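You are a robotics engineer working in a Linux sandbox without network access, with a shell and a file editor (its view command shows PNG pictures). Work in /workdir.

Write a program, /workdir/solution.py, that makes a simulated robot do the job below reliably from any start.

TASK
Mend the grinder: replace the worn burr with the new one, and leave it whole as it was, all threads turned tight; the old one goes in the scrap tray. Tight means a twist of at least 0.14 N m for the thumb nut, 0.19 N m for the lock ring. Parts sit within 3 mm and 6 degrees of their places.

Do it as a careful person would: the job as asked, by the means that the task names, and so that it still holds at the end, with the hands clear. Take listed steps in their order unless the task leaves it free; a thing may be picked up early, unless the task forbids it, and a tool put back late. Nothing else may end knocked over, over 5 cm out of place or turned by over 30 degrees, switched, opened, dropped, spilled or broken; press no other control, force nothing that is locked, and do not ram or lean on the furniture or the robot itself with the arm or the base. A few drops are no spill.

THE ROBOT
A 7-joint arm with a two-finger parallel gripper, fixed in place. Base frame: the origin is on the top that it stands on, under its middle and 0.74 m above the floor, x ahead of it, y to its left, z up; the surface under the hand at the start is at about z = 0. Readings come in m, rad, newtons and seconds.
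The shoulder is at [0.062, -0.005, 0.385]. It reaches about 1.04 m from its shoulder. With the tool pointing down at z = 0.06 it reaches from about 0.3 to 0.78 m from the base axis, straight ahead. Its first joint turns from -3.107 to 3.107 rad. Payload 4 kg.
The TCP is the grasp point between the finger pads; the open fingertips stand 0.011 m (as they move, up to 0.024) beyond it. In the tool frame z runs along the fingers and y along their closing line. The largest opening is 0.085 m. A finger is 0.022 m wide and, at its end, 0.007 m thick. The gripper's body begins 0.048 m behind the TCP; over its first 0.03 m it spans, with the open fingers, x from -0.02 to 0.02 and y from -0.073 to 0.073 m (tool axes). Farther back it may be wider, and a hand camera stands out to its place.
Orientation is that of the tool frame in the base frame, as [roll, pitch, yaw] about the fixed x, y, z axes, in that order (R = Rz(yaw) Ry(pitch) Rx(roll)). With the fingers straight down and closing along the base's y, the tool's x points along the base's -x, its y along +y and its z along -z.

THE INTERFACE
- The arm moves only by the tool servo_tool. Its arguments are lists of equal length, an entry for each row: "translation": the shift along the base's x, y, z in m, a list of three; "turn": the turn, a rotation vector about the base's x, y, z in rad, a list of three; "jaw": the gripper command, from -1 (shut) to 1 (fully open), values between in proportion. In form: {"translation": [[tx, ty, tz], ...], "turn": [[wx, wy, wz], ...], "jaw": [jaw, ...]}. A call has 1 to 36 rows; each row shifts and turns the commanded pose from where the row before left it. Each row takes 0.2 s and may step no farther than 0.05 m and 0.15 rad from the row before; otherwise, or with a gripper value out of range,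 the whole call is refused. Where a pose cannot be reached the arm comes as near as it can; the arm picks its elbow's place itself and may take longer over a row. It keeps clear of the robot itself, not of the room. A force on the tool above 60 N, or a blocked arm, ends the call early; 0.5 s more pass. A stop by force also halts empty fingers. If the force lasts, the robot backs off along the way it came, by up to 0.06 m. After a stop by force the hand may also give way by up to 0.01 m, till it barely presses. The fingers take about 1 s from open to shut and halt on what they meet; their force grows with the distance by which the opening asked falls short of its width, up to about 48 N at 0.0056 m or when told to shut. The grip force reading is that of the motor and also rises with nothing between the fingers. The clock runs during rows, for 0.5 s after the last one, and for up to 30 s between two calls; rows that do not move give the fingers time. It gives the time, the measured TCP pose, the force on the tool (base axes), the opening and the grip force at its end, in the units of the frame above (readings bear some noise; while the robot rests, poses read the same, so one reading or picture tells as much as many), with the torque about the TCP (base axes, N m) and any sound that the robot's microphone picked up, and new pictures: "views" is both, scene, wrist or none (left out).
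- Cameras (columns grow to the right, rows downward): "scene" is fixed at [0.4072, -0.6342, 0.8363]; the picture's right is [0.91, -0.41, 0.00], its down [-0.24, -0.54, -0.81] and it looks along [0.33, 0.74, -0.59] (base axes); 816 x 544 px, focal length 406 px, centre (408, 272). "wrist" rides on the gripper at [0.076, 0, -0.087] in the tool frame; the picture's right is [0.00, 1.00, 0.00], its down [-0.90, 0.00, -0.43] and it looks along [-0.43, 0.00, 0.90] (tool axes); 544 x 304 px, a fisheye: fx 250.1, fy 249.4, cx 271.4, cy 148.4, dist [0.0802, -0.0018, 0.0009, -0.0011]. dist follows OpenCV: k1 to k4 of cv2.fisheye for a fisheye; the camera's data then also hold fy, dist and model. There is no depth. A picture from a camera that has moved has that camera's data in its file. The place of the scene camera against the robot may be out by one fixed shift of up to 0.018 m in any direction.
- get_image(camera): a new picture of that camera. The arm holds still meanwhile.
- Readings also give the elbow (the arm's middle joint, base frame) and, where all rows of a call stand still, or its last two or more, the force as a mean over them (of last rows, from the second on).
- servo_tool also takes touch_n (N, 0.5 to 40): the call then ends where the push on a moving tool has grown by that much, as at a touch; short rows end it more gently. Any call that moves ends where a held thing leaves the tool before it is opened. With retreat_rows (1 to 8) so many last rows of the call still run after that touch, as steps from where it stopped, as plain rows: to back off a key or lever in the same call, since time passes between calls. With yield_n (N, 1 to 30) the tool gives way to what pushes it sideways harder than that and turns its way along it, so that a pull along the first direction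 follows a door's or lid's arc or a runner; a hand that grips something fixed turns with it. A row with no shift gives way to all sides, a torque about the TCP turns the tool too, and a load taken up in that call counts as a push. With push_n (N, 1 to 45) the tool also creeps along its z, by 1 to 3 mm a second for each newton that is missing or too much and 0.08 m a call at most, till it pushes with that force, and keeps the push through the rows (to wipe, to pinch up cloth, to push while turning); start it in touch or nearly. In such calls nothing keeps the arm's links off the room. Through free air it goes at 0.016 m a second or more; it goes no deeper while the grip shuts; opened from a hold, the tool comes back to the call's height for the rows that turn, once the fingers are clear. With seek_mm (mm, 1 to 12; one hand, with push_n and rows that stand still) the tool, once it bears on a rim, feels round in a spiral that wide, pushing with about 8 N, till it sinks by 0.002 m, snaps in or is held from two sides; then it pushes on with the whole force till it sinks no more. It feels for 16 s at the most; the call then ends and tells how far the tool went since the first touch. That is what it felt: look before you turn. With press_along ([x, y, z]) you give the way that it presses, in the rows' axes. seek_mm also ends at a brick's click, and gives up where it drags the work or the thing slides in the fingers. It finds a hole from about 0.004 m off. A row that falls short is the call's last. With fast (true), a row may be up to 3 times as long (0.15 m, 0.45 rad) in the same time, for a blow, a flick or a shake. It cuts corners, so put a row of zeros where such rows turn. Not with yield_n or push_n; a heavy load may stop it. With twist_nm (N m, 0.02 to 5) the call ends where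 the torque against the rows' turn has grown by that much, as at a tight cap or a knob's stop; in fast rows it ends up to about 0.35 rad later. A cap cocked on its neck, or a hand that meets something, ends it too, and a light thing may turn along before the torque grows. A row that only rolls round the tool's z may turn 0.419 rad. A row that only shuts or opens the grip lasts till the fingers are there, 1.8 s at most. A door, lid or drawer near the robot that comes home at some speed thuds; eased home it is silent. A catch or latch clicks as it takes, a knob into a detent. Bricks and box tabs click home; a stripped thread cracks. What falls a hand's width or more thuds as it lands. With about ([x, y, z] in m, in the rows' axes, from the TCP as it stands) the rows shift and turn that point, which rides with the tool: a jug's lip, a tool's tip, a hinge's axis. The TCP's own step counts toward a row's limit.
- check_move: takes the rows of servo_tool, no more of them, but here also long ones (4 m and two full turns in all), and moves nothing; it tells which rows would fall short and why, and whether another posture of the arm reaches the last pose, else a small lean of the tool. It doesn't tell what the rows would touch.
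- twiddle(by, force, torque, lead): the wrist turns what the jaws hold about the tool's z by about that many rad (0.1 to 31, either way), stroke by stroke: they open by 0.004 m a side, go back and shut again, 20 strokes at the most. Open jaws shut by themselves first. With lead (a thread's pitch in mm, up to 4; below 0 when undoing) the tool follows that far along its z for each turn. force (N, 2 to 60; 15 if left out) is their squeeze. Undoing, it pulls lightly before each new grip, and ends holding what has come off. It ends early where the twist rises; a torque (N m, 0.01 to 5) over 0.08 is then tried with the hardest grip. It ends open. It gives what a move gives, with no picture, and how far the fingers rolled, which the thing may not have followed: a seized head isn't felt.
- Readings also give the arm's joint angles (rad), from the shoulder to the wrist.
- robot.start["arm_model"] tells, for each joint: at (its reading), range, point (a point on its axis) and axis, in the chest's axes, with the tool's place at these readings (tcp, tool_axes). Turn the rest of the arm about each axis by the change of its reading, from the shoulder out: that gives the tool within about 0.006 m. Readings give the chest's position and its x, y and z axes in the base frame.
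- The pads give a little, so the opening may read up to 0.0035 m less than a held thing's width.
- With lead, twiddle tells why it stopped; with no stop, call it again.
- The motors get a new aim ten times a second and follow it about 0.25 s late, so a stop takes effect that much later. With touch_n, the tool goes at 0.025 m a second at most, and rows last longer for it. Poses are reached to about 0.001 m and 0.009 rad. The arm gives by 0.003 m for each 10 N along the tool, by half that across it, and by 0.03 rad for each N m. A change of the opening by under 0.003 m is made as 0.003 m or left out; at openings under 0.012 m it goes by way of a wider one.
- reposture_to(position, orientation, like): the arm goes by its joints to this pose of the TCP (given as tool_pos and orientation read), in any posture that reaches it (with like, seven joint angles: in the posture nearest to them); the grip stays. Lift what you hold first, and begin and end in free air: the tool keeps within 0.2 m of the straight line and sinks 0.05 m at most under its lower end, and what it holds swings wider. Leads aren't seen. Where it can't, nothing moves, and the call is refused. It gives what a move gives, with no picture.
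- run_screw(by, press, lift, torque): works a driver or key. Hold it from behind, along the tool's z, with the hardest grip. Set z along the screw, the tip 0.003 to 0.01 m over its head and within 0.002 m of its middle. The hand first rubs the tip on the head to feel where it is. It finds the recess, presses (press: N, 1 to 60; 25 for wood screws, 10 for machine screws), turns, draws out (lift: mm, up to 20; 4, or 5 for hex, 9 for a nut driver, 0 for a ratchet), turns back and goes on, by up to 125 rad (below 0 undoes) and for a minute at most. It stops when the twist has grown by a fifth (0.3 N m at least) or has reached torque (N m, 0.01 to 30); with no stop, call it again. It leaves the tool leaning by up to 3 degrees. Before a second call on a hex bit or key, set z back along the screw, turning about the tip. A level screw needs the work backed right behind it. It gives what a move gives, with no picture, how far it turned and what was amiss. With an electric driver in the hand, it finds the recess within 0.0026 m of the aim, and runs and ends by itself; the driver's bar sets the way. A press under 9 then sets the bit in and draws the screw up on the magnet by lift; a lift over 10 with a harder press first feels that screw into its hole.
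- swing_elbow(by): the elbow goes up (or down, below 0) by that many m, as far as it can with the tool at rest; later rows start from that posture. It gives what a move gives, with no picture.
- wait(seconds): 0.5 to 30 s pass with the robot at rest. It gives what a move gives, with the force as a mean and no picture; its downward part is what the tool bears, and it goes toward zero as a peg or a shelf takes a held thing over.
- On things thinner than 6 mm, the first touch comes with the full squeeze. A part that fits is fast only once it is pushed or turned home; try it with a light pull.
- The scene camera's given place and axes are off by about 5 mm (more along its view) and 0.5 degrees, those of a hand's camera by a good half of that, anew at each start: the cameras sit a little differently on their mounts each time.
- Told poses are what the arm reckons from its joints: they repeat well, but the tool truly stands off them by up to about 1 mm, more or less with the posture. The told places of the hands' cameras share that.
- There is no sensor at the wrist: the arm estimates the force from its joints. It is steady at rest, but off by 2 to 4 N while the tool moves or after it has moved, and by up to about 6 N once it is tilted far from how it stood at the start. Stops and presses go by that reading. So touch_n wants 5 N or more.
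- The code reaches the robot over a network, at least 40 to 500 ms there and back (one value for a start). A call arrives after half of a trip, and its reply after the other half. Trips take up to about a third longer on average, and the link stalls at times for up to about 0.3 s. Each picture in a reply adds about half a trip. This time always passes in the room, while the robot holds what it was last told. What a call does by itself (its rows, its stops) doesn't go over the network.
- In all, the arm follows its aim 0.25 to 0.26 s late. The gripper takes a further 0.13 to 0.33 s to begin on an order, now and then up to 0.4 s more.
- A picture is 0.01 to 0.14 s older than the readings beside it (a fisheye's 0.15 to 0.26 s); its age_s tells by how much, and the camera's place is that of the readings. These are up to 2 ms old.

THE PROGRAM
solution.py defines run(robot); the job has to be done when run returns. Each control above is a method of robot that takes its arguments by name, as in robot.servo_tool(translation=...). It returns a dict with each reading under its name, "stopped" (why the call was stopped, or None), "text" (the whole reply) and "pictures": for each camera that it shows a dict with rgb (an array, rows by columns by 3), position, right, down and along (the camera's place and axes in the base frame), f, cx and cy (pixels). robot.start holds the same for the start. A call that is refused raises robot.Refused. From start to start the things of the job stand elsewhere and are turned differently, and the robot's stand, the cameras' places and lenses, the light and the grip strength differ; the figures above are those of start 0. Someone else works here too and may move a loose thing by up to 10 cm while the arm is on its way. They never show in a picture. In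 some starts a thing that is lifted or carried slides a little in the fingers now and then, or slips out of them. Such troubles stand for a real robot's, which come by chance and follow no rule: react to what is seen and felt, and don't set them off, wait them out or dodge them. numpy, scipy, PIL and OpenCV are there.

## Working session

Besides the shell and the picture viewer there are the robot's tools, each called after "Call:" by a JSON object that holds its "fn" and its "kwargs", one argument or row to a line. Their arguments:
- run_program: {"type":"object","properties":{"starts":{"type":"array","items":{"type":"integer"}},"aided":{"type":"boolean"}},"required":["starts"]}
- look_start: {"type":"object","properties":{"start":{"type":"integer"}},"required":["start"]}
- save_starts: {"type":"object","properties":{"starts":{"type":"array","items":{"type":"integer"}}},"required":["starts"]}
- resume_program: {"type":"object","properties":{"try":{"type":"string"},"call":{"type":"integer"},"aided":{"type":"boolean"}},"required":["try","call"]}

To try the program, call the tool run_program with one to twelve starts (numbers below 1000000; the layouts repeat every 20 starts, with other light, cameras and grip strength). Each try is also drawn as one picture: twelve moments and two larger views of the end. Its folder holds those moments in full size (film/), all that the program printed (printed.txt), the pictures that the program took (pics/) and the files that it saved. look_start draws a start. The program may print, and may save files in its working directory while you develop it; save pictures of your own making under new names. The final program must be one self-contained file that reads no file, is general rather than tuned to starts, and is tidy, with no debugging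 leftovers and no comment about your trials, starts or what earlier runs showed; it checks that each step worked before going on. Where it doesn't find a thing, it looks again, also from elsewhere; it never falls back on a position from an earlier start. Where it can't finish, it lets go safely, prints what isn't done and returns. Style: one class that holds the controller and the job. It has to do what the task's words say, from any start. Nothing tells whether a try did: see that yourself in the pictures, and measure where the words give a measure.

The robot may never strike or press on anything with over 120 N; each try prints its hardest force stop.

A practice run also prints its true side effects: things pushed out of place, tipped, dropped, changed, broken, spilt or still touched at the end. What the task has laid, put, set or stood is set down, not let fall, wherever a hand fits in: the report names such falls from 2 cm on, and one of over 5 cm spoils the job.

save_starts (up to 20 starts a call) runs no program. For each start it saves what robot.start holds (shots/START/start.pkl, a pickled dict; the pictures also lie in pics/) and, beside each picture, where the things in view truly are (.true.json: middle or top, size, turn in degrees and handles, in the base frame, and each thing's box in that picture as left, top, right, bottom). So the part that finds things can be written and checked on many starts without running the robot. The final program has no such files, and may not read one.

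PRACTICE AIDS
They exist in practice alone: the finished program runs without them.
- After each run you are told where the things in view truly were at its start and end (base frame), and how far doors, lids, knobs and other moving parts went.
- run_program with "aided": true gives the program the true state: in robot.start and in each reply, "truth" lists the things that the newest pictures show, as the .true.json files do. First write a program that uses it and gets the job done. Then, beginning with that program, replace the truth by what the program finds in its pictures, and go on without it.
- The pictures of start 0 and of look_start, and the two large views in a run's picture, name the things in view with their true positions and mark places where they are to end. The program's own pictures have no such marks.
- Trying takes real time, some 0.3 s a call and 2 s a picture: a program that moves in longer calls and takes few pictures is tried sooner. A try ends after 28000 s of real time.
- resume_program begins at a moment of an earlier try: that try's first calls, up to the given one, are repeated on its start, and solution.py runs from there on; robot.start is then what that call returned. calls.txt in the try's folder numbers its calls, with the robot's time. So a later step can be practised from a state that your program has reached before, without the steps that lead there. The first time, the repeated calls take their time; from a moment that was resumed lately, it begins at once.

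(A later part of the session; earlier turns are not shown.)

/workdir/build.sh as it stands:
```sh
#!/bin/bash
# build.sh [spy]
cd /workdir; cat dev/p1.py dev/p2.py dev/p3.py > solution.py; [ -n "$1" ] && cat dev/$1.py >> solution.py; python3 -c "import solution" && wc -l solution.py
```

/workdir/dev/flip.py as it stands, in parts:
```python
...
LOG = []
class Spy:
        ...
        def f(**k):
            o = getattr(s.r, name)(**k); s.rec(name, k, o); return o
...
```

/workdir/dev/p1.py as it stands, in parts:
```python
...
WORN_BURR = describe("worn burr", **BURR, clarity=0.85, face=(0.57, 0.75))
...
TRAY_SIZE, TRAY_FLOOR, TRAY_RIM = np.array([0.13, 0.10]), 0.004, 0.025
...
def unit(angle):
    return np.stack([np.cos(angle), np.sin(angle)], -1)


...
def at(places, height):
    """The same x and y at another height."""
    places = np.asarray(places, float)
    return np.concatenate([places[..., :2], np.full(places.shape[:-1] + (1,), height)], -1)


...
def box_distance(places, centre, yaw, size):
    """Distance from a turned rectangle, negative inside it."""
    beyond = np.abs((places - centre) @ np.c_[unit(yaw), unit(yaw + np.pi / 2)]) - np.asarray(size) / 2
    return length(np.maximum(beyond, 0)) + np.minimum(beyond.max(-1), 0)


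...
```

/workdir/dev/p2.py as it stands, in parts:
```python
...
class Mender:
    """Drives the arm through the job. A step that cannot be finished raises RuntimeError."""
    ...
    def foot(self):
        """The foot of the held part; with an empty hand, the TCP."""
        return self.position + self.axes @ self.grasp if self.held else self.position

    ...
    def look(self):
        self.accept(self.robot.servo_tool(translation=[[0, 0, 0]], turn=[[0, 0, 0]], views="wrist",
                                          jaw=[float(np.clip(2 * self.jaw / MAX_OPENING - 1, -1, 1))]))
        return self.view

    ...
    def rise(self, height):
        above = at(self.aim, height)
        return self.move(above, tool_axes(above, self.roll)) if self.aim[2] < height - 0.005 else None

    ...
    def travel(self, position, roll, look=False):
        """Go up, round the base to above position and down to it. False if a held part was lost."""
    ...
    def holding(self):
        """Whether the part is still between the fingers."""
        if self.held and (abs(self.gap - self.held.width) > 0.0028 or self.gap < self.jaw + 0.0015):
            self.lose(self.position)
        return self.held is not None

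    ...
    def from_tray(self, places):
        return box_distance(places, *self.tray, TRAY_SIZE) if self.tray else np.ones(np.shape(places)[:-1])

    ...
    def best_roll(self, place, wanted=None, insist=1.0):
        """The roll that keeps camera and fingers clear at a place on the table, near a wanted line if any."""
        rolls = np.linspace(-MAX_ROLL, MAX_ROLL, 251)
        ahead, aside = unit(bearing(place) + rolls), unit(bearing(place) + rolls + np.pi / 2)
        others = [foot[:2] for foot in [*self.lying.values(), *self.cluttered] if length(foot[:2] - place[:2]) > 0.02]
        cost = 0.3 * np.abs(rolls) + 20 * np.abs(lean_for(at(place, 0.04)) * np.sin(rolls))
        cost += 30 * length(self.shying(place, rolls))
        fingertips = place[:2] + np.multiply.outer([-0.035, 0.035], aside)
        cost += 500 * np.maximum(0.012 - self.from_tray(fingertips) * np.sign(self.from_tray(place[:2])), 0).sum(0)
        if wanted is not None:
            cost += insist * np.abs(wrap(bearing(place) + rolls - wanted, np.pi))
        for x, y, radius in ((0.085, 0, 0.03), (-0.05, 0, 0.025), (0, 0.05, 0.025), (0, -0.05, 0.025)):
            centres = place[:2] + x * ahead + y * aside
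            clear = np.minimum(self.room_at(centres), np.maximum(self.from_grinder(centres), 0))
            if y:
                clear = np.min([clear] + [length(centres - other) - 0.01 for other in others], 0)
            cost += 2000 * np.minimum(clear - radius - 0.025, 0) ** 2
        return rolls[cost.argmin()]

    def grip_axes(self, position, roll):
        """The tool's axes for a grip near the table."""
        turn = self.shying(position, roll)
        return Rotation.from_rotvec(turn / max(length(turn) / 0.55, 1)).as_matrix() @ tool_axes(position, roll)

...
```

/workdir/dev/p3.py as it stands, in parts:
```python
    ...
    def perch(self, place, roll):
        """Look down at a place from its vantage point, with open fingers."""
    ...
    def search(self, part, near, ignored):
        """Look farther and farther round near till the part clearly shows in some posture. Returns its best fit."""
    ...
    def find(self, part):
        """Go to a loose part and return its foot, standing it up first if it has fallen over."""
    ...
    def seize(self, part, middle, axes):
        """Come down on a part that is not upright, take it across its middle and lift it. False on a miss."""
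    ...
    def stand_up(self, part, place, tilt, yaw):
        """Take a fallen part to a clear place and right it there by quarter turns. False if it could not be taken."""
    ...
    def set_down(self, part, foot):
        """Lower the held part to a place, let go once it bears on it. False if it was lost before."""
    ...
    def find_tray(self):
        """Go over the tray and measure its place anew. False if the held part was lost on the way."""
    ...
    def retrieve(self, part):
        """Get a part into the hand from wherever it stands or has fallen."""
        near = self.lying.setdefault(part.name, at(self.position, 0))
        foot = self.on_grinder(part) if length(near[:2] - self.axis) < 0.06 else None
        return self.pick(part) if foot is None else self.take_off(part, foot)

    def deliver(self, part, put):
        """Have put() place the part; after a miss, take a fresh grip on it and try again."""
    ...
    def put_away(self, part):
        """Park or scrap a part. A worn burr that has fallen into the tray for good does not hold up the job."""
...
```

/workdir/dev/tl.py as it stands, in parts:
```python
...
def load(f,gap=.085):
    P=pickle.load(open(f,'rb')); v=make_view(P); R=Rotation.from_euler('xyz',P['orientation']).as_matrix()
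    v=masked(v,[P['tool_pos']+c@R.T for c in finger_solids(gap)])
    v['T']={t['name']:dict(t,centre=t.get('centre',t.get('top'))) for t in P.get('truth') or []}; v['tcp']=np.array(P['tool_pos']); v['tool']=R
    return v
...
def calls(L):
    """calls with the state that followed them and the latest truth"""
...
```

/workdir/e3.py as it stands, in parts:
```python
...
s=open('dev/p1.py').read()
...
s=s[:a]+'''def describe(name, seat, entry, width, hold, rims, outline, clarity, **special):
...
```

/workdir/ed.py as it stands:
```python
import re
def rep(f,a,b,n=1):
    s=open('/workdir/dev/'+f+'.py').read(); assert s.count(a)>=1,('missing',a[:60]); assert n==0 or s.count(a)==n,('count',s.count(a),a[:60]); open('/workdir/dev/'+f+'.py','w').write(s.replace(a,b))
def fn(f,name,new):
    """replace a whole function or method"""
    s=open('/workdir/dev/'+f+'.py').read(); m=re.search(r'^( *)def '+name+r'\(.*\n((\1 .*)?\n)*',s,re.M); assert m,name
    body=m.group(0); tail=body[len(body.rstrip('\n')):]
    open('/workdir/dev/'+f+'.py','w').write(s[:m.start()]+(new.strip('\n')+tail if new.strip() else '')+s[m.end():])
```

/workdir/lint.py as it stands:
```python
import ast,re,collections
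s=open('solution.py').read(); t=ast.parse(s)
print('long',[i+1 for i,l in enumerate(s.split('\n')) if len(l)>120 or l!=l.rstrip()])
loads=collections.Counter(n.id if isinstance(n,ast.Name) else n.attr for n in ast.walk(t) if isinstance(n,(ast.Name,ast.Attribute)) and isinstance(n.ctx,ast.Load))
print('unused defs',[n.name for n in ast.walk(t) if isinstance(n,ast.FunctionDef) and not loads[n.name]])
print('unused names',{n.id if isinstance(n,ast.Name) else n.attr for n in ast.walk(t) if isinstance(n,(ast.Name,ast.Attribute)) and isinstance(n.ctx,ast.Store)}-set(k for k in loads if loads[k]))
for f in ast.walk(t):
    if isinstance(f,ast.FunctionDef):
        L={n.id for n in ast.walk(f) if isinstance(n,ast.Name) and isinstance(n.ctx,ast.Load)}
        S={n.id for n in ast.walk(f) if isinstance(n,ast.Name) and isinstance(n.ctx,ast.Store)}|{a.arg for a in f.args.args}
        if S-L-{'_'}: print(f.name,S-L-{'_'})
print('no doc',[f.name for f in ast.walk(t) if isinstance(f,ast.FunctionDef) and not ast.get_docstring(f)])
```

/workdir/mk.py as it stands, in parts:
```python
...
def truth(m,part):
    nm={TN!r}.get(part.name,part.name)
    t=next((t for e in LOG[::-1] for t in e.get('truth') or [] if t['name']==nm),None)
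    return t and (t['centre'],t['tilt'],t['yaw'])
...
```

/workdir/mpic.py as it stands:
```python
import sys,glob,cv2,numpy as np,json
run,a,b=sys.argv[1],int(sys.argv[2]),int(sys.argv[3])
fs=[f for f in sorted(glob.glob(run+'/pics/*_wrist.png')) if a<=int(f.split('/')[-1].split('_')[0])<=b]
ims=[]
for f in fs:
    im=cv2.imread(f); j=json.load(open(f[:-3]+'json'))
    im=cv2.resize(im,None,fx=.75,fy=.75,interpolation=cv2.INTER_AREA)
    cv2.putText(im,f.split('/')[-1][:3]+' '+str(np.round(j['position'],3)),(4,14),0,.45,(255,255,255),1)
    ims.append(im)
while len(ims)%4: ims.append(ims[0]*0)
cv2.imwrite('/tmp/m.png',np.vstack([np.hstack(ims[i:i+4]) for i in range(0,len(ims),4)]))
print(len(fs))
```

```bash
cd /workdir; python3 - <<'E'
from dev.tl import *
C=calls(log('032_start241'))
for e in C:
    for r in e['rets']:
        if r['name']=='inspect':
            print(e['n'],[('%.2f'%f[0],'ft%.3f'%box_distance(f[1],*r['state']['tray'],TRAY_SIZE),'L' if f[3] is not None else 'S') for f in r['ret']])
E
```

```text
15 [('1.33', 'ft-0.021', 'S')]
20 [('1.32', 'ft-0.022', 'S')]
30 [('1.34', 'ft-0.042', 'S'), ('1.33', 'ft-0.042', 'S')]
37 [('1.31', 'ft-0.043', 'S')]
59 [('1.26', 'ft-0.049', 'S')]
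64 [('1.28', 'ft-0.049', 'S')]
84 [('1.29', 'ft-0.020', 'S')]
89 [('1.30', 'ft-0.020', 'S')]
103 [('1.33', 'ft-0.022', 'S')]
108 [('1.34', 'ft-0.023', 'S')]
130 [('1.26', 'ft-0.050', 'S')]
135 [('1.26', 'ft-0.050', 'S')]
156 [('1.32', 'ft-0.018', 'S')]
163 [('1.30', 'ft-0.018', 'S')]
185 [('1.27', 'ft-0.049', 'S')]
190 [('1.27', 'ft-0.049', 'S')]
211 [('1.01', 'ft0.009', 'L'), ('0.93', 'ft0.010', 'L'), ('0.93', 'ft0.009', 'L')]
218 [('0.91', 'ft0.009', 'L')]
225 [('0.87', 'ft0.010', 'L')]
232 [('0.97', 'ft0.009', 'L'), ('0.96', 'ft0.012', 'L'), ('0.90', 'ft0.010', 'L')]
239 []
246 [('0.85', 'ft0.008', 'L')]
253 []
260 [('0.96', 'ft0.011', 'L'), ('0.83', 'ft0.089', 'L')]
267 []
274 []
281 [('1.40', 'ft0.133', 'S'), ('1.40', 'ft0.135', 'S')]
288 [('1.42', 'ft0.132', 'S')]
304 [('1.42', 'ft0.177', 'S')]
311 [('1.43', 'ft0.177', 'S')]
```

```bash
cd /workdir && cat > dev/x3.py <<'E'
def tray(m):
    t=next((t for e in LOG[::-1] for t in e.get('truth') or [] if t['name']=='scrap tray'),None)
    return np.array(t.get('centre',t.get('top')))[:2]
def test(m):
    part=WORN_BURR
    for k,(off,roll) in enumerate([((.01,.0),0.3),((-.01,.026),-.8),((.038,-.024),0.)]):
        if not (m.holding() or any(m.retrieve(part) for _ in range(3))): print('no hold'); break
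        m.deliver(part,m.park); foot=m.find(part); mh=middle_height
        globals()['middle_height']=lambda p,t: mh(p,np.pi)
        m.stand_up(part,foot[:2],np.pi/2,None); globals()['middle_height']=mh
        _,place,tilt,yaw=m.search(part,m.lying[part.name],[])
        r=m.best_roll(place,yaw,insist=100); m.perch(place,r)
        if not m.seize(part,at(place,mh(part,tilt)),m.grip_axes(at(place,.06),r)): print('miss'); continue
        m.find_tray(); c=m.tray[0]+np.array(off)@[unit(m.tray[1]),unit(m.tray[1]+np.pi/2)]
        if not (m.travel(at(c,.12),roll,look=True) and m.set_down(m.held,at(c,TRAY_FLOOR))): print('lost')
        m.rise(.2); m.look()
        t=truth(m,part); print('==',k,m.robot.n,t,'from_tray %.3f'%m.from_tray(np.array(t[0][:2])),tray(m))
        m.put_away(part); print('->',m.robot.n,truth(m,part),tray(m))
E
python3 mk.py 029_start240 249 dev/x3.py
```

```text
1355 solution.py
```

Call:
{"fn": "resume_program", "kwargs": {
  "try": "runs/029_start240",
  "call": 249,
  "aided": true
}}

```text
start 240: the program crashed; ended at 6268 s after 1543 calls; force stops 0; side effects: none; picture: runs/033_start240/film.png
truly, at the start (base frame, m): new burr middle [0.38, -0.059, 0.013], turned 11.0 degrees; lock ring middle [0.39, 0.12, 0.153], turned 0.0 degrees; bean hopper middle [0.39, 0.12, 0.192], turned 0.0 degrees; hopper lid middle [0.39, 0.12, 0.23], turned 0.0 degrees; scrap tray top [0.679, 0.204, 0.004], turned -6.0 degrees
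truly, at the end (base frame, m): new burr middle [0.41, 0.464, 0.013], turned 74.0 degrees; bean feeder middle [0.474, 0.372, 0.005], turned 39.0 degrees; thumb nut middle [0.603, -0.012, 0.006], turned -48.0 degrees; ring burr middle [0.362, 0.365, 0.014], turned 47.0 degrees; lock ring middle [0.555, 0.296, 0.018], turned 48.0 degrees; bean hopper middle [0.578, 0.096, 0.03], turned 7.0 degrees; hopper lid middle [0.686, 0.068, 0.014], turned -77.0 degrees; worn burr middle [0.685, 0.187, 0.017], turned 75.0 degrees; scrap tray top [0.66, 0.205, 0.004], turned 1.0 degrees; scrap tray middle [0.66, 0.205, 0.013], turned 1.0 degrees
== 0 104 ([0.668, 0.205, 0.017], 102, -146.0) from_tray -0.050 [0.679 0.204]
-> 196 ([0.678, 0.204, 0.017], 0, 6.0) [0.679 0.204]
== 1 291 ([0.691, 0.183, 0.017], 102, 93.0) from_tray -0.030 [0.679 0.204]
The worn burr fell into the tray and could not be taken up to be set down.
-> 919 ([0.684, 0.187, 0.017], 102, 75.0) [0.66  0.205]
art) if foot is None else self.take_off(part, foot)
           ~~~~~~~~~^^^^^^
  File "solution.py", line 1344, in w
    r = f(self, *a, **k)
  File "solution.py", line 972, in pick
    foot = self.find(part)
  File "solution.py", line 1344, in w
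    r = f(self, *a, **k)
  File "solution.py", line 881, in find
    _, place, tilt, yaw = self.search(part, self.lying[part.name], missed[1:])
                          ~~~~~~~~~~~^^^^^^^^^^^^^^^^^^^^^^^^^^^^^^^^^^^^^^^^^
  File "solution.py", line 1344, in w
    r = f(self, *a, **k)
  File "solution.py", line 870, in search
    raise RuntimeError(f"the {part.name} was not found on the table")
RuntimeError: the worn burr was not found on the table

Traceback (most recent call last):
  File "solution.py", line 1392, in run
    raise RuntimeError('test only')
RuntimeError: test only
```

```bash
cd /workdir; python3 - <<'E'
from dev.tl import *
C=calls(log('033_start240')); 
for e in C[104:420]:
    t=e['now'].get('worn burr'); s='>'.join(e['stack'][-3:]); tr=e['now'].get('scrap tray')
    if 'fish_out' in e['stack'] and 'seize' in e['stack']:
        print(e['n'],s,np.round(e['tool_pos'],3).tolist(),np.round(e['orientation'],2),'g%.3f'%e['finger_gap'],(e['stopped'] or '')[:30],t and (t['centre'],t['tilt']),tr and tr['centre'])
    for r in e['rets']:
        if r['name']=='search': print(e['n'],r['ret'])
E
```

```text
115 (np.float64(2.1837978451340287), array([0.67, 0.21]), np.float64(1.7802358370342162), np.float64(3.6651914291880923))
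117 fish_out>seize>feel_to [0.67, 0.204, 0.17] [3.14 0.   0.53] g0.060  ([0.668, 0.205, 0.017], 102) [0.679, 0.204, 0.013]
118 fish_out>seize>feel_to [0.668, 0.205, 0.105] [3.14 0.   0.53] g0.060  ([0.668, 0.205, 0.017], 102) [0.679, 0.204, 0.013]
119 fish_out>seize>feel_to [0.668, 0.205, 0.105] [3.14 0.   0.53] g0.060  ([0.668, 0.205, 0.017], 102) [0.679, 0.204, 0.013]
120 fish_out>seize>feel_to [0.668, 0.205, 0.035] [3.14 0.   0.53] g0.060  ([0.668, 0.205, 0.017], 102) [0.679, 0.204, 0.013]
121 fish_out>seize>set_jaw [0.668, 0.205, 0.035] [3.14 0.   0.53] g0.030  ([0.668, 0.204, 0.017], 102) [0.679, 0.204, 0.013]
122 fish_out>seize>shift [0.668, 0.205, 0.076] [3.14 0.   0.53] g0.030  ([0.668, 0.204, 0.057], 102) [0.679, 0.204, 0.013]
141 (np.float64(2.3073871930440264), array([ 0.41, -0.04]), np.float64(1.7802358370342162), np.float64(2.9670597283903604))
179 (np.float64(1.3956900203929228), array([ 0.57, -0.11]), 0.0, None)
206 (np.float64(1.254899268056832), array([0.68, 0.21]), 0.0, None)
232 (np.float64(1.399956216999129), array([ 0.41, -0.04]), 0.0, None)
271 (np.float64(2.598369342309457), array([ 0.56, -0.11]), np.float64(1.7802358370342162), np.float64(2.9670597283903604))
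302 (np.float64(2.490156005930017), array([0.69, 0.18]), np.float64(1.7802358370342162), np.float64(2.9670597283903604))
304 fish_out>seize>feel_to [0.69, 0.183, 0.17] [ 3.14 -0.    0.92] g0.060  ([0.691, 0.183, 0.017], 102) [0.679, 0.204, 0.013]
305 fish_out>seize>feel_to [0.691, 0.183, 0.105] [ 3.14 -0.    0.92] g0.060  ([0.691, 0.183, 0.017], 102) [0.679, 0.204, 0.013]
306 fish_out>seize>feel_to [0.691, 0.183, 0.105] [ 3.14 -0.    0.92] g0.060  ([0.691, 0.183, 0.017], 102) [0.679, 0.204, 0.013]
307 fish_out>seize>feel_to [0.692, 0.181, 0.042] [ 3.13 -0.    0.92] g0.060 stopped in row 17: the force o ([0.691, 0.183, 0.017], 102) [0.679, 0.204, 0.013]
308 seize>feel_to>look [0.692, 0.181, 0.042] [ 3.13 -0.    0.92] g0.060  ([0.691, 0.183, 0.017], 102) [0.679, 0.204, 0.013]
320 (np.float64(2.381640672683716), array([0.69, 0.18]), np.float64(1.7802358370342162), np.float64(2.9670597283903604))
322 fish_out>seize>feel_to [0.691, 0.179, 0.17] [ 3.13 -0.    0.95] g0.060  ([0.691, 0.183, 0.017], 102) [0.679, 0.204, 0.013]
323 fish_out>seize>feel_to [0.692, 0.181, 0.105] [ 3.13 -0.    0.95] g0.060  ([0.691, 0.183, 0.017], 102) [0.679, 0.204, 0.013]
324 fish_out>seize>feel_to [0.692, 0.181, 0.105] [ 3.13 -0.    0.95] g0.060  ([0.691, 0.183, 0.017], 102) [0.679, 0.204, 0.013]
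325 fish_out>seize>feel_to [0.695, 0.179, 0.041] [ 3.12 -0.    0.95] g0.061  ([0.691, 0.183, 0.017], 102) [0.679, 0.204, 0.013]
326 fish_out>seize>set_jaw [0.7, 0.18, 0.052] [ 3.13 -0.02  0.95] g0.009  ([0.696, 0.185, 0.017], 102) [0.675, 0.211, 0.012]
327 fish_out>seize>set_jaw [0.701, 0.181, 0.057] [ 3.12 -0.02  0.95] g0.060  ([0.694, 0.186, 0.017], 102) [0.675, 0.211, 0.013]
```

```bash
cd /workdir && python3 - <<'E'
from ed import *
rep('p2' if 'fingertips = ' in open('dev/p2.py').read() else 'p3','''        fingertips = place[:2] + np.multiply.outer([-0.035, 0.035], aside)
        cost += 500 * np.maximum(0.012 -''','''        fingertips = place[:2] + np.array([x * ahead + y * aside for x in (-0.012, 0.012) for y in (-0.041, 0.041)])
        cost += 500 * np.maximum(0.007 -''')
E
cat > dev/x4.py <<'E'
def tray(m):
    t=next((t for e in LOG[::-1] for t in e.get('truth') or [] if t['name']=='scrap tray'),None)
    return np.array(t.get('centre',t.get('top')))[:2]
def test(m):
    f=Mender.inspect
    def g(s,*a):
        if s.robot.n>130: raise ValueError('enough')
        return f(s,*a)
    Mender.inspect=g
    print(truth(m,WORN_BURR),tray(m)); m.put_away(WORN_BURR); print('->',m.robot.n,truth(m,WORN_BURR),tray(m))
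E
wc -l runs/033_start240/calls.txt; sed -n '1p;249,251p' runs/033_start240/calls.txt; python3 mk.py 033_start240 291 dev/x4.py
```

```text
1792 runs/033_start240/calls.txt
1 8.2 s reposture_to
249 558.1 s servo_tool
250 559.2 s servo_tool
251 560.6 s servo_tool
1355 solution.py
```

Call:
{"fn": "resume_program", "kwargs": {
  "try": "runs/033_start240",
  "call": 540,
  "aided": true
}}

```text
start 240: the program crashed; ended at 1700 s after 93 calls; force stops 0; side effects: none; picture: runs/034_start240/film.png
truly, at the start (base frame, m): new burr middle [0.38, -0.059, 0.013], turned 11.0 degrees; lock ring middle [0.39, 0.12, 0.153], turned 0.0 degrees; bean hopper middle [0.39, 0.12, 0.192], turned 0.0 degrees; hopper lid middle [0.39, 0.12, 0.23], turned 0.0 degrees; scrap tray top [0.679, 0.204, 0.004], turned -6.0 degrees
truly, at the end (base frame, m): new burr middle [0.41, 0.464, 0.013], turned 74.0 degrees; bean feeder middle [0.474, 0.372, 0.005], turned 39.0 degrees; thumb nut middle [0.603, -0.012, 0.006], turned -48.0 degrees; ring burr middle [0.362, 0.365, 0.014], turned 47.0 degrees; lock ring middle [0.555, 0.296, 0.018], turned 48.0 degrees; bean hopper middle [0.578, 0.096, 0.03], turned 7.0 degrees; hopper lid middle [0.686, 0.068, 0.014], turned -77.0 degrees; worn burr middle [0.677, 0.204, 0.017], turned 36.0 degrees; scrap tray top [0.679, 0.204, 0.004], turned -6.0 degrees; scrap tray middle [0.679, 0.204, 0.013], turned -6.0 degrees
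([0.691, 0.183, 0.017], 102, 93.0) [0.679 0.204]
-> 94 ([0.677, 0.204, 0.017], 0, 36.0) [0.679 0.204]
Traceback (most recent call last):
  File "solution.py", line 1384, in run
    raise RuntimeError('test only')
RuntimeError: test only
```

```bash
cd /workdir && ./build.sh && python3 lint.py && cp solution.py keep/v035.py && for i in 1 2 3; do cp dev/p$i.py keep/p${i}_035.py; done; diff keep/v030.py solution.py
```

```text
1322 solution.py
long []
unused defs ['run', '__init__']
unused names {'_'}
no doc ['wrap', 'unit', 'length', 'ramp', 'grid', 'box_corners', 'part_corners', 'bearing', 'make_view', 'project', 'pixel_size', 'redness', 'edge_match', 'yellowness', 'is_wood', 'run', '__init__', 'move', 'shift', 'look', 'set_jaw', 'rise', 'from_tray', 'room_at', 'misses']
316,318c316,318
<             place, _ = peaks(*rim_scores(view, at(near, 0), 0.022, rims), -np.inf, 1, 1)[0]
<             score = np.median([rim_scores(other, at(place, 0), 0.003, rims)[1].max() for other in views])
<             if any(has_face(other, at(place, 0), part) for other in views):
---
>             place, _ = peaks(*rim_scores(view, near, 0.022, rims), -np.inf, 1, 1)[0]
>             score = np.median([rim_scores(other, at(place, near[2]), 0.003, rims)[1].max() for other in views])
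>             if any(has_face(other, at(place, near[2]), part) for other in views):
331c331
<         middle = at(near, middle_height(part, tilt))
---
>         middle = near + UP * middle_height(part, tilt)
427a428,433
> def hides_tray(views, middle, wood):
>     """Whether something solid at that point keeps the tray's yellow from all the views."""
>     points = at(grid(middle, 0.006, 0.001), middle[2])
>     return all((yellowness(colour, wood) * seen).mean() < 0.1 for colour, seen in (sample(v, points) for v in views))
> 
> 
604a611
>         print(f"The {self.held.name} got away from the fingers.")
724a732,735
>     def ground(self, place):
>         """The point on the table, or on the tray's floor, at a place."""
>         return at(place, TRAY_FLOOR if self.from_tray(place) < 0 else 0.0)
> 
750a762,763
>         fingertips = place[:2] + np.array([x * ahead + y * aside for x in (-0.012, 0.012) for y in (-0.041, 0.041)])
>         cost += 500 * np.maximum(0.007 - self.from_tray(fingertips) * np.sign(self.from_tray(place[:2])), 0).sum(0)
834c847,848
<         views, tiles = self.views_round(self.aim, [SEARCH_HEIGHT]), grid(place, half, 0.04).reshape(-1, 2)
---
>         views = self.views_round(self.aim, [SEARCH_HEIGHT])
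>         tiles = [self.ground(tile) for tile in grid(place, half, 0.04).reshape(-1, 2)]
840,841c854,856
<             fits += [fit for fit in (lying_fit(views, part, tile) for tile in tiles)
<                      if fit.score > 0.82 and self.from_tray(fit.place) > 0.008]
---
>             lying = [fit for fit in (lying_fit(views, part, tile) for tile in tiles) if fit.score > 0.82]
>             fits += [fit for fit in lying if self.from_tray(fit.place) > 0.008
>                      or hides_tray(views, self.ground(fit.place) + UP * middle_height(part, fit.tilt), self.wood)]
867c882
<             self.lying[part.name] = at(place, 0)
---
>             self.lying[part.name] = self.ground(place)
870,872c885,887
<                 foot = self.glance(part, at(place, 0))
<                 foot = at(place, 0) if foot is None else foot
<             elif not self.stand_up(part, place, tilt, yaw):
---
>                 foot = self.glance(part, self.ground(place))
>                 foot = self.ground(place) if foot is None else foot
>             elif not (self.fish_out if self.from_tray(place) < 0 else self.stand_up)(part, place, tilt, yaw):
910a926,932
>     def fish_out(self, part, place, tilt, yaw):
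>         """Move a part that has fallen over in the tray to the table. False if it could not be taken."""
>         roll = self.best_roll(place, yaw)
>         self.perch(place, roll)
>         middle = self.ground(place) + UP * middle_height(part, tilt)
>         return self.seize(part, middle, self.grip_axes(at(place, 0.06), roll)) and self.park(self.held)
> 
1030,1031c1052,1056
<         if placed and self.from_tray(self.lying[part.name][:2]) < -0.015:
<             return True
---
>         return placed and self.from_tray(self.lying[part.name][:2]) < -0.015
> 
>     def rust_in_tray(self):
>         """Whether something of the worn burr's colour shows in the tray."""
>         self.find_tray()
1259c1284,1293
<         self.deliver(part, self.scrap if part is WORN_BURR else self.park)
---
>         self.put_away(part)
> 
>     def put_away(self, part):
>         """Park or scrap a part. A worn burr that has fallen into the tray for good does not hold up the job."""
>         try:
>             self.deliver(part, self.scrap if part is WORN_BURR else self.park)
>         except RuntimeError:
>             if part is not WORN_BURR or self.holding() or not self.rust_in_tray():
>                 raise
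>             print("The worn burr fell into the tray and could not be taken up to be set down.")
```

Call:
{"fn": "run_program", "kwargs": {
  "starts": [316,400,401,402,403,404,405,406,407,408,409,410]
}}

```text
start 316: the program ran to its end; ended at 1459 s after 647 calls; force stops 0; side effects: none; picture: runs/035_start316/film.png
truly, at the start (base frame, m): new burr middle [0.32, 0.13, 0.013], turned -76.0 degrees; lock ring middle [0.49, 0.27, 0.153], turned 0.0 degrees; bean hopper middle [0.49, 0.27, 0.192], turned 0.0 degrees; hopper lid middle [0.49, 0.27, 0.23], turned 0.0 degrees; scrap tray top [0.75, 0.321, 0.004], turned 31.0 degrees
truly, at the end (base frame, m): lock ring middle [0.49, 0.27, 0.153], turned 101.0 degrees; bean hopper middle [0.49, 0.27, 0.192], turned 0.0 degrees; hopper lid middle [0.489, 0.27, 0.23], turned -19.0 degrees; worn burr middle [0.752, 0.321, 0.017], turned 174.0 degrees; scrap tray top [0.75, 0.321, 0.004], turned 31.0 degrees; scrap tray middle [0.75, 0.321, 0.013], turned 31.0 degrees
The grinder is whole with its new burr, and the worn one is in the scrap tray.

start 400: the program ran to its end; ended at 1175 s after 631 calls; force stops 0; side effects: none; picture: runs/035_start400/film.png
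truly, at the start (base frame, m): new burr middle [0.38, -0.059, 0.013], turned 11.0 degrees; lock ring middle [0.39, 0.12, 0.153], turned 0.0 degrees; bean hopper middle [0.39, 0.12, 0.192], turned 0.0 degrees; hopper lid middle [0.39, 0.12, 0.23], turned 0.0 degrees; scrap tray top [0.679, 0.204, 0.004], turned -6.0 degrees
truly, at the end (base frame, m): lock ring middle [0.39, 0.12, 0.153], turned 104.0 degrees; bean hopper middle [0.39, 0.12, 0.192], turned 0.0 degrees; hopper lid middle [0.39, 0.12, 0.23], turned 0.0 degrees; worn burr middle [0.679, 0.205, 0.017], turned 15.0 degrees; scrap tray top [0.679, 0.204, 0.004], turned -6.0 degrees; scrap tray middle [0.679, 0.204, 0.013], turned -6.0 degrees
The ring burr got away from the fingers.
The grinder is whole with its new burr, and the worn one is in the scrap tray.

start 401: the program ran to its end; ended at 5526 s after 1689 calls; force stops 0; side effects: burr nut on the floor; picture: runs/035_start401/film.png
truly, at the start (base frame, m): new burr middle [0.256, 0.14, 0.013], turned 137.0 degrees; lock ring middle [0.44, 0.17, 0.153], turned 0.0 degrees; bean hopper middle [0.44, 0.17, 0.192], turned 0.0 degrees; hopper lid middle [0.44, 0.17, 0.23], turned 0.0 degrees; scrap tray top [0.622, 0.147, 0.004], turned -35.0 degrees; leaflet middle [0.06, 0.398, 0.133], turned 0.0 degrees
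truly, at the end (base frame, m): 
The thumb nut got away from the fingers.
The new burr got away from the fingers.
The thumb nut got away from the fingers.
The thumb nut got away from the fingers.
The thumb nut got away from the fingers.
Stopped: the thumb nut could not be stood upright. Not done: fit the thumb nut, fit the ring burr, fit the lock ring, fit the hopper, fit the lid.

start 402: the program ran to its end; ended at 2234 s after 976 calls; force stops 0; side effects: none; picture: runs/035_start402/film.png
truly, at the start (base frame, m): new burr middle [0.46, 0.164, 0.013], turned -57.0 degrees; lock ring middle [0.44, 0.27, 0.153], turned 0.0 degrees; bean hopper middle [0.44, 0.27, 0.192], turned 0.0 degrees; hopper lid middle [0.44, 0.27, 0.23], turned 0.0 degrees; scrap tray top [0.604, 0.43, 0.004], turned 28.0 degrees
truly, at the end (base frame, m): lock ring middle [0.44, 0.27, 0.153], turned 111.0 degrees; bean hopper middle [0.44, 0.27, 0.192], turned 0.0 degrees; hopper lid middle [0.44, 0.27, 0.23], turned 0.0 degrees; worn burr middle [0.604, 0.43, 0.017], turned 39.0 degrees; scrap tray top [0.604, 0.43, 0.004], turned 28.0 degrees; scrap tray middle [0.604, 0.43, 0.013], turned 28.0 degrees
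The new burr got away from the fingers.
The thumb nut got away from the fingers.
The grinder is whole with its new burr, and the worn one is in the scrap tray.

start 403: the program ran to its end; ended at 1085 s after 606 calls; force stops 0; side effects: none; picture: runs/035_start403/film.png
truly, at the start (base frame, m): new burr middle [0.377, 0.083, 0.013], turned -110.0 degrees; lock ring middle [0.34, 0.22, 0.153], turned 0.0 degrees; bean hopper middle [0.34, 0.22, 0.192], turned 0.0 degrees; hopper lid middle [0.34, 0.22, 0.23], turned 0.0 degrees; scrap tray top [0.573, 0.205, 0.004], turned 32.0 degrees
truly, at the end (base frame, m): lock ring middle [0.34, 0.22, 0.153], turned 106.0 degrees; bean hopper middle [0.34, 0.22, 0.192], turned -1.0 degrees; hopper lid middle [0.34, 0.22, 0.23], turned 0.0 degrees; worn burr middle [0.572, 0.205, 0.017], turned 26.0 degrees; scrap tray top [0.573, 0.205, 0.004], turned 32.0 degrees; scrap tray middle [0.573, 0.205, 0.013], turned 32.0 degrees
The grinder is whole with its new burr, and the worn one is in the scrap tray.

start 404: the program ran to its end; ended at 1205 s after 599 calls; force stops 0; side effects: none; picture: runs/035_start404/film.png
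truly, at the start (base frame, m): new burr middle [0.404, 0.096, 0.013], turned -132.0 degrees; lock ring middle [0.502, -0.12, 0.153], turned -45.0 degrees; bean hopper middle [0.502, -0.12, 0.192], turned -45.0 degrees; hopper lid middle [0.502, -0.12, 0.23], turned -45.0 degrees; scrap tray top [0.726, -0.323, 0.004], turned -37.0 degrees
truly, at the end (base frame, m): lock ring middle [0.502, -0.12, 0.153], turned 59.0 degrees; bean hopper middle [0.502, -0.12, 0.192], turned -45.0 degrees; hopper lid middle [0.502, -0.119, 0.23], turned -46.0 degrees; worn burr middle [0.724, -0.323, 0.017], turned -25.0 degrees; scrap tray top [0.726, -0.323, 0.004], turned -37.0 degrees; scrap tray middle [0.726, -0.323, 0.013], turned -37.0 degrees
The grinder is whole with its new burr, and the worn one is in the scrap tray.

start 405: the program ran to its end; ended at 1175 s after 638 calls; force stops 0; side effects: none; picture: runs/035_start405/film.png
truly, at the start (base frame, m): new burr middle [0.1, -0.239, 0.013], turned 124.0 degrees; lock ring middle [0.17, -0.39, 0.153], turned -90.0 degrees; bean hopper middle [0.17, -0.39, 0.192], turned -90.0 degrees; hopper lid middle [0.17, -0.39, 0.23], turned -90.0 degrees; scrap tray top [0.337, -0.61, 0.004], turned -127.0 degrees; leaflet middle [0.509, -0.161, 0.133], turned -81.0 degrees
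truly, at the end (base frame, m): lock ring middle [0.17, -0.39, 0.153], turned 14.0 degrees; bean hopper middle [0.17, -0.39, 0.192], turned -90.0 degrees; hopper lid middle [0.17, -0.39, 0.23], turned -90.0 degrees; worn burr middle [0.337, -0.611, 0.017], turned -69.0 degrees; scrap tray top [0.337, -0.61, 0.004], turned -127.0 degrees; scrap tray middle [0.337, -0.61, 0.013], turned -127.0 degrees
The grinder is whole with its new burr, and the worn one is in the scrap tray.

start 406: the program ran to its end; ended at 1112 s after 607 calls; force stops 0; side effects: none; picture: runs/035_start406/film.png
truly, at the start (base frame, m): new burr middle [0.389, 0.167, 0.013], turned -77.0 degrees; lock ring middle [0.34, 0.27, 0.153], turned 0.0 degrees; bean hopper middle [0.34, 0.27, 0.192], turned 0.0 degrees; hopper lid middle [0.34, 0.27, 0.23], turned 0.0 degrees; scrap tray top [0.659, 0.369, 0.004], turned 25.0 degrees
truly, at the end (base frame, m): lock ring middle [0.34, 0.27, 0.153], turned 98.0 degrees; bean hopper middle [0.34, 0.27, 0.192], turned 0.0 degrees; hopper lid middle [0.34, 0.27, 0.23], turned 2.0 degrees; worn burr middle [0.66, 0.371, 0.017], turned 35.0 degrees; scrap tray top [0.659, 0.369, 0.004], turned 25.0 degrees
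The grinder is whole with its new burr, and the worn one is in the scrap tray.

start 407: the program ran to its end; ended at 1384 s after 587 calls; force stops 0; side effects: none; picture: runs/035_start407/film.png
truly, at the start (base frame, m): new burr middle [0.397, 0.192, 0.013], turned -23.0 degrees; lock ring middle [0.54, 0.17, 0.153], turned 0.0 degrees; bean hopper middle [0.54, 0.17, 0.192], turned 0.0 degrees; hopper lid middle [0.54, 0.17, 0.23], turned 0.0 degrees; scrap tray top [0.831, 0.263, 0.004], turned -5.0 degrees
truly, at the end (base frame, m): lock ring middle [0.54, 0.17, 0.153], turned 105.0 degrees; bean hopper middle [0.54, 0.17, 0.192], turned 4.0 degrees; hopper lid middle [0.541, 0.17, 0.23], turned 0.0 degrees; worn burr middle [0.824, 0.264, 0.017], turned 18.0 degrees; scrap tray top [0.831, 0.263, 0.004], turned -5.0 degrees; scrap tray middle [0.831, 0.263, 0.013], turned -5.0 degrees
The grinder is whole with its new burr, and the worn one is in the scrap tray.

start 408: the program ran to its end; ended at 1147 s after 620 calls; force stops 0; side effects: none; picture: runs/035_start408/film.png
truly, at the start (base frame, m): new burr middle [0.357, 0.26, 0.013], turned 81.0 degrees; lock ring middle [0.49, 0.12, 0.153], turned 0.0 degrees; bean hopper middle [0.49, 0.12, 0.192], turned 0.0 degrees; hopper lid middle [0.49, 0.12, 0.23], turned 0.0 degrees; scrap tray top [0.744, 0.262, 0.004], turned -20.0 degrees
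truly, at the end (base frame, m): lock ring middle [0.49, 0.12, 0.153], turned 96.0 degrees; bean hopper middle [0.49, 0.12, 0.192], turned 4.0 degrees; hopper lid middle [0.489, 0.12, 0.23], turned 0.0 degrees; worn burr middle [0.744, 0.263, 0.017], turned 23.0 degrees; scrap tray top [0.744, 0.262, 0.004], turned -20.0 degrees; scrap tray middle [0.744, 0.262, 0.013], turned -20.0 degrees
The worn burr got away from the fingers.
The grinder is whole with its new burr, and the worn one is in the scrap tray.

start 409: the program ran to its end; ended at 1272 s after 712 calls; force stops 0; side effects: none; picture: runs/035_start409/film.png
truly, at the start (base frame, m): new burr middle [0.375, 0.206, 0.013], turned -175.0 degrees; lock ring middle [0.54, 0.17, 0.153], turned 0.0 degrees; bean hopper middle [0.54, 0.17, 0.192], turned 0.0 degrees; hopper lid middle [0.54, 0.17, 0.23], turned 0.0 degrees; scrap tray top [0.754, 0.169, 0.004], turned -24.0 degrees
truly, at the end (base frame, m): lock ring middle [0.54, 0.17, 0.153], turned 105.0 degrees; bean hopper middle [0.54, 0.17, 0.192], turned 0.0 degrees; hopper lid middle [0.541, 0.17, 0.23], turned 0.0 degrees; worn burr middle [0.752, 0.171, 0.017], turned 13.0 degrees; scrap tray top [0.754, 0.169, 0.004], turned -24.0 degrees; scrap tray middle [0.754, 0.169, 0.013], turned -24.0 degrees
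The grinder is whole with its new burr, and the worn one is in the scrap tray.

start 410: the program ran to its end; ended at 1233 s after 636 calls; force stops 0; side effects: none; picture: runs/035_start410/film.png
truly, at the start (base frame, m): new burr middle [0.014, 0.696, 0.013], turned 80.0 degrees; lock ring middle [0.22, 0.51, 0.153], turned -90.0 degrees; bean hopper middle [0.22, 0.51, 0.192], turned -90.0 degrees; hopper lid middle [0.22, 0.51, 0.23], turned -90.0 degrees; scrap tray top [0.343, 0.364, 0.004], turned -75.0 degrees
truly, at the end (base frame, m): lock ring middle [0.22, 0.51, 0.153], turned 14.0 degrees; bean hopper middle [0.22, 0.51, 0.192], turned -91.0 degrees; hopper lid middle [0.22, 0.51, 0.23], turned -90.0 degrees; worn burr middle [0.344, 0.366, 0.017], turned -123.0 degrees; scrap tray top [0.343, 0.364, 0.004], turned -75.0 degrees; scrap tray middle [0.343, 0.364, 0.013], turned -75.0 degrees
The grinder is whole with its new burr, and the worn one is in the scrap tray.
```

```bash
cd /workdir; python3 - <<'E'
import glob,json,numpy as np
fs=sorted(glob.glob('runs/035_start401/pics/*_wrist.json'),key=lambda f:int(f.split('/')[-1].split('_')[0]))
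print(len(fs))
print(' '.join('%s:%s'%(f.split('/')[-1].split('_')[0],','.join('%d'%(100*x) for x in json.load(open(f))['position'])) for f in fs[55:330]))
E
grep -n reposture runs/035_start401/calls.txt | tr '\n' ' '
```

```text
886
200:49,11,28 206:49,11,28 213:49,11,28 220:49,11,28 226:49,11,28 233:49,11,28 239:49,11,28 246:49,11,28 253:49,11,28 261:49,11,28 265:43,24,29 268:68,33,32 269:68,33,32 273:63,27,25 274:63,27,25 275:50,28,25 277:56,16,25 281:63,30,25 282:63,30,25 283:49,31,25 285:56,19,25 288:74,26,25 290:74,26,25 291:61,28,25 293:66,16,25 296:65,31,25 298:65,31,25 299:52,32,25 301:58,20,25 304:67,39,25 305:67,39,25 306:54,39,25 308:61,28,25 310:68,40,25 311:68,40,25 312:55,39,25 314:62,28,25 315:68,40,25 316:67,39,27 318:74,42,15 321:74,42,12 322:74,42,12 325:68,33,32 326:67,32,21 330:67,32,15 334:51,17,27 336:51,17,27 337:51,17,27 340:61,-8,32 341:61,-8,20 345:61,-8,14 349:51,17,26 351:51,17,26 352:51,17,26 355:69,16,34 356:69,16,20 360:69,16,16 362:69,16,41 364:33,21,25 366:31,19,15 369:31,19,12 370:31,19,12 374:34,20,25 375:34,20,25 376:21,18,25 378:28,8,25 379:34,20,25 380:34,20,25 381:21,18,25 384:28,8,25 385:33,21,25 386:33,21,24 388:31,19,15 390:31,19,12 391:31,19,12 393:31,19,15 395:75,0,34 396:43,58,34 397:44,59,19 402:44,59,15 405:43,58,25 406:43,58,25 407:32,52,25 409:43,45,25 410:43,58,25 411:43,58,25 412:31,52,25 414:43,45,25 416:43,58,25 418:43,58,15 421:43,58,25 422:43,58,25 423:32,52,25 425:43,45,25 428:49,59,25 429:49,59,25 430:37,54,25 433:48,46,25 434:49,59,25 436:49,59,15 438:49,59,12 439:49,59,12 441:49,59,15 443:51,17,34 444:51,17,33 446:51,17,31 447:51,17,31 448:51,17,31 449:51,17,30 450:51,17,30 455:51,17,26 457:51,17,29 460:61,-8,25 462:61,-8,14 464:61,-8,11 465:61,-8,11 467:61,-8,14 469:51,17,32 470:51,17,31 472:51,17,29 473:51,17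,29 475:51,17,29 476:51,17,29 477:51,17,29 481:51,17,27 483:51,17,30 486:68,33,25 487:68,33,25 488:55,33,25 490:61,22,25 491:68,33,25 492:68,33,25 493:55,33,25 495:61,22,25 497:68,33,25 499:68,33,14 501:68,33,11 502:68,33,11 504:68,33,14 506:43,24,32 507:43,24,31 509:43,24,29 510:43,24,29 511:43,24,29 512:43,24,29 513:43,24,29 516:43,24,28 519:68,33,32 520:68,33,20 525:68,33,14 528:68,33,25 529:68,33,25 530:55,33,25 532:61,22,25 533:68,33,25 534:68,33,25 535:55,33,25 537:61,22,25 540:45,-7,25 541:45,-7,25 543:45,-7,15 546:45,-7,12 547:45,-7,12 550:43,58,33 551:43,58,20 555:43,58,15 558:68,33,25 560:68,33,18 562:68,33,11 567:65,-8,27 568:65,-8,27 572:65,-8,25 573:65,-8,25 574:54,0,25 576:52,-13,25 579:65,-9,25 580:65,-9,25 581:54,-1,25 583:52,-14,25 586:77,-7,25 587:77,-7,25 588:67,0,25 590:65,-13,25 594:71,4,25 595:71,4,25 596:59,10,25 598:60,-2,25 601:58,4,25 602:58,4,25 603:46,10,25 605:47,-2,25 608:51,-8,25 609:51,-8,25 610:41,0,25 612:39,-12,25 616:58,-11,25 617:58,-11,25 618:48,-2,25 620:45,-15,25 623:80,-5,25 624:80,-5,25 625:69,2,25 627:68,-11,25 630:80,9,25 631:80,9,25 632:67,14,25 635:69,1,25 638:73,21,25 639:73,21,25 640:60,24,25 642:64,11,25 645:69,16,25 646:69,16,25 647:56,19,25 649:59,6,25 652:64,31,25 653:64,31,25 654:51,31,25 657:57,20,25 660:65,24,25 661:65,24,25 662:52,26,25 664:57,13,25 665:63,23,25 666:63,23,25 667:50,25,25 669:55,12,25 672:63,30,25 673:63,30,25 674:50,31,25 676:56,19,25 679:41,10,25 680:41,10,25 681:28,13,25 683:32,0,25 687:39,-9,25 688:39,-9,25 689:30,0,25 691:26,-12,25 696:76,23,25 697:76,23,25 698:63,26,25 700:68,13,25 701:77,21,25 702:77,21,25 703:64,25,25 705:68,12,25 709:71,36,25 710:71,36,25 711:57,36,25 713:64,24,25 716:55,41,25 717:55,41,25 718:42,38,25 720:50,28,25 723:47,41,25 724:47,41,25 725:35,38,25 727:44,28,25 730:36,24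,25 731:36,24,25 732:23,22,25 735:31,11,25 739:44,41,25 740:44,41,25 741:32,37,25 743:41,28,25 747:34,23,25 748:34,23,25 749:21,21,25 751:30,11,25 754:36,24,25 755:36,24,25 756:23,22,25 758:31,11,25
1:1 6.5 s reposture_to 627:627 1746.3 s reposture_to 711:711 2049.2 s reposture_to 979:979 3013.2 s reposture_to 1078:1078 3371.9 s reposture_to 1402:1402 4535.8 s reposture_to 1526:1526 4997.1 s reposture_to 1599:1599 5264.4 s reposture_to 1651:1651 5406.3 s reposture_to 1689:1689 5525.3 s reposture_to 
```

View /workdir/runs/035_start401/film.png

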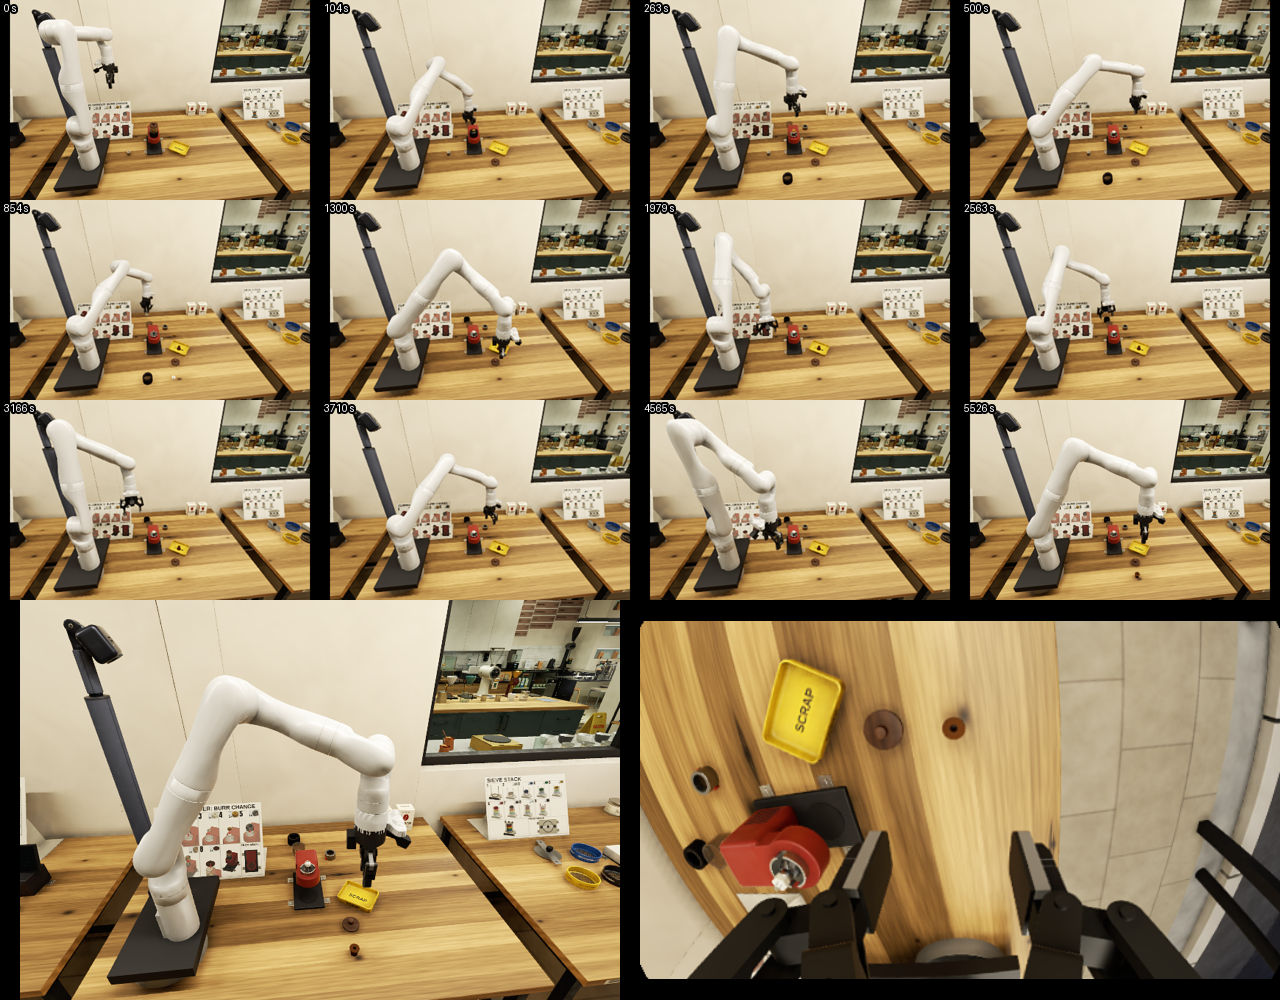

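```bash
cd /workdir; python3 mpic.py runs/035_start401 555 576; sed -n '490,512p' runs/035_start401/calls.txt | tr '\n' ';'
```

```text
10
490 1257.1 s servo_tool;491 1259.2 s servo_tool;492 1263.1 s servo_tool;493 1264.8 s servo_tool;494 1266.6 s servo_tool;495 1269.5 s servo_tool;496 1273.2 s servo_tool;497 1275.7 s servo_tool;498 1277.5 s servo_tool;499 1281.6 s servo_tool;500 1283.0 s servo_tool;501 1287.2 s servo_tool;502 1289.2 s servo_tool;503 1291.3 s servo_tool;504 1293.4 s servo_tool;505 1298.0 s servo_tool;506 1299.1 s servo_tool;507 1300.4 s servo_tool;508 1302.5 s servo_tool;509 1303.6 s servo_tool;510 1306.1 s servo_tool;511 1307.8 s servo_tool;512 1311.1 s servo_tool;
```

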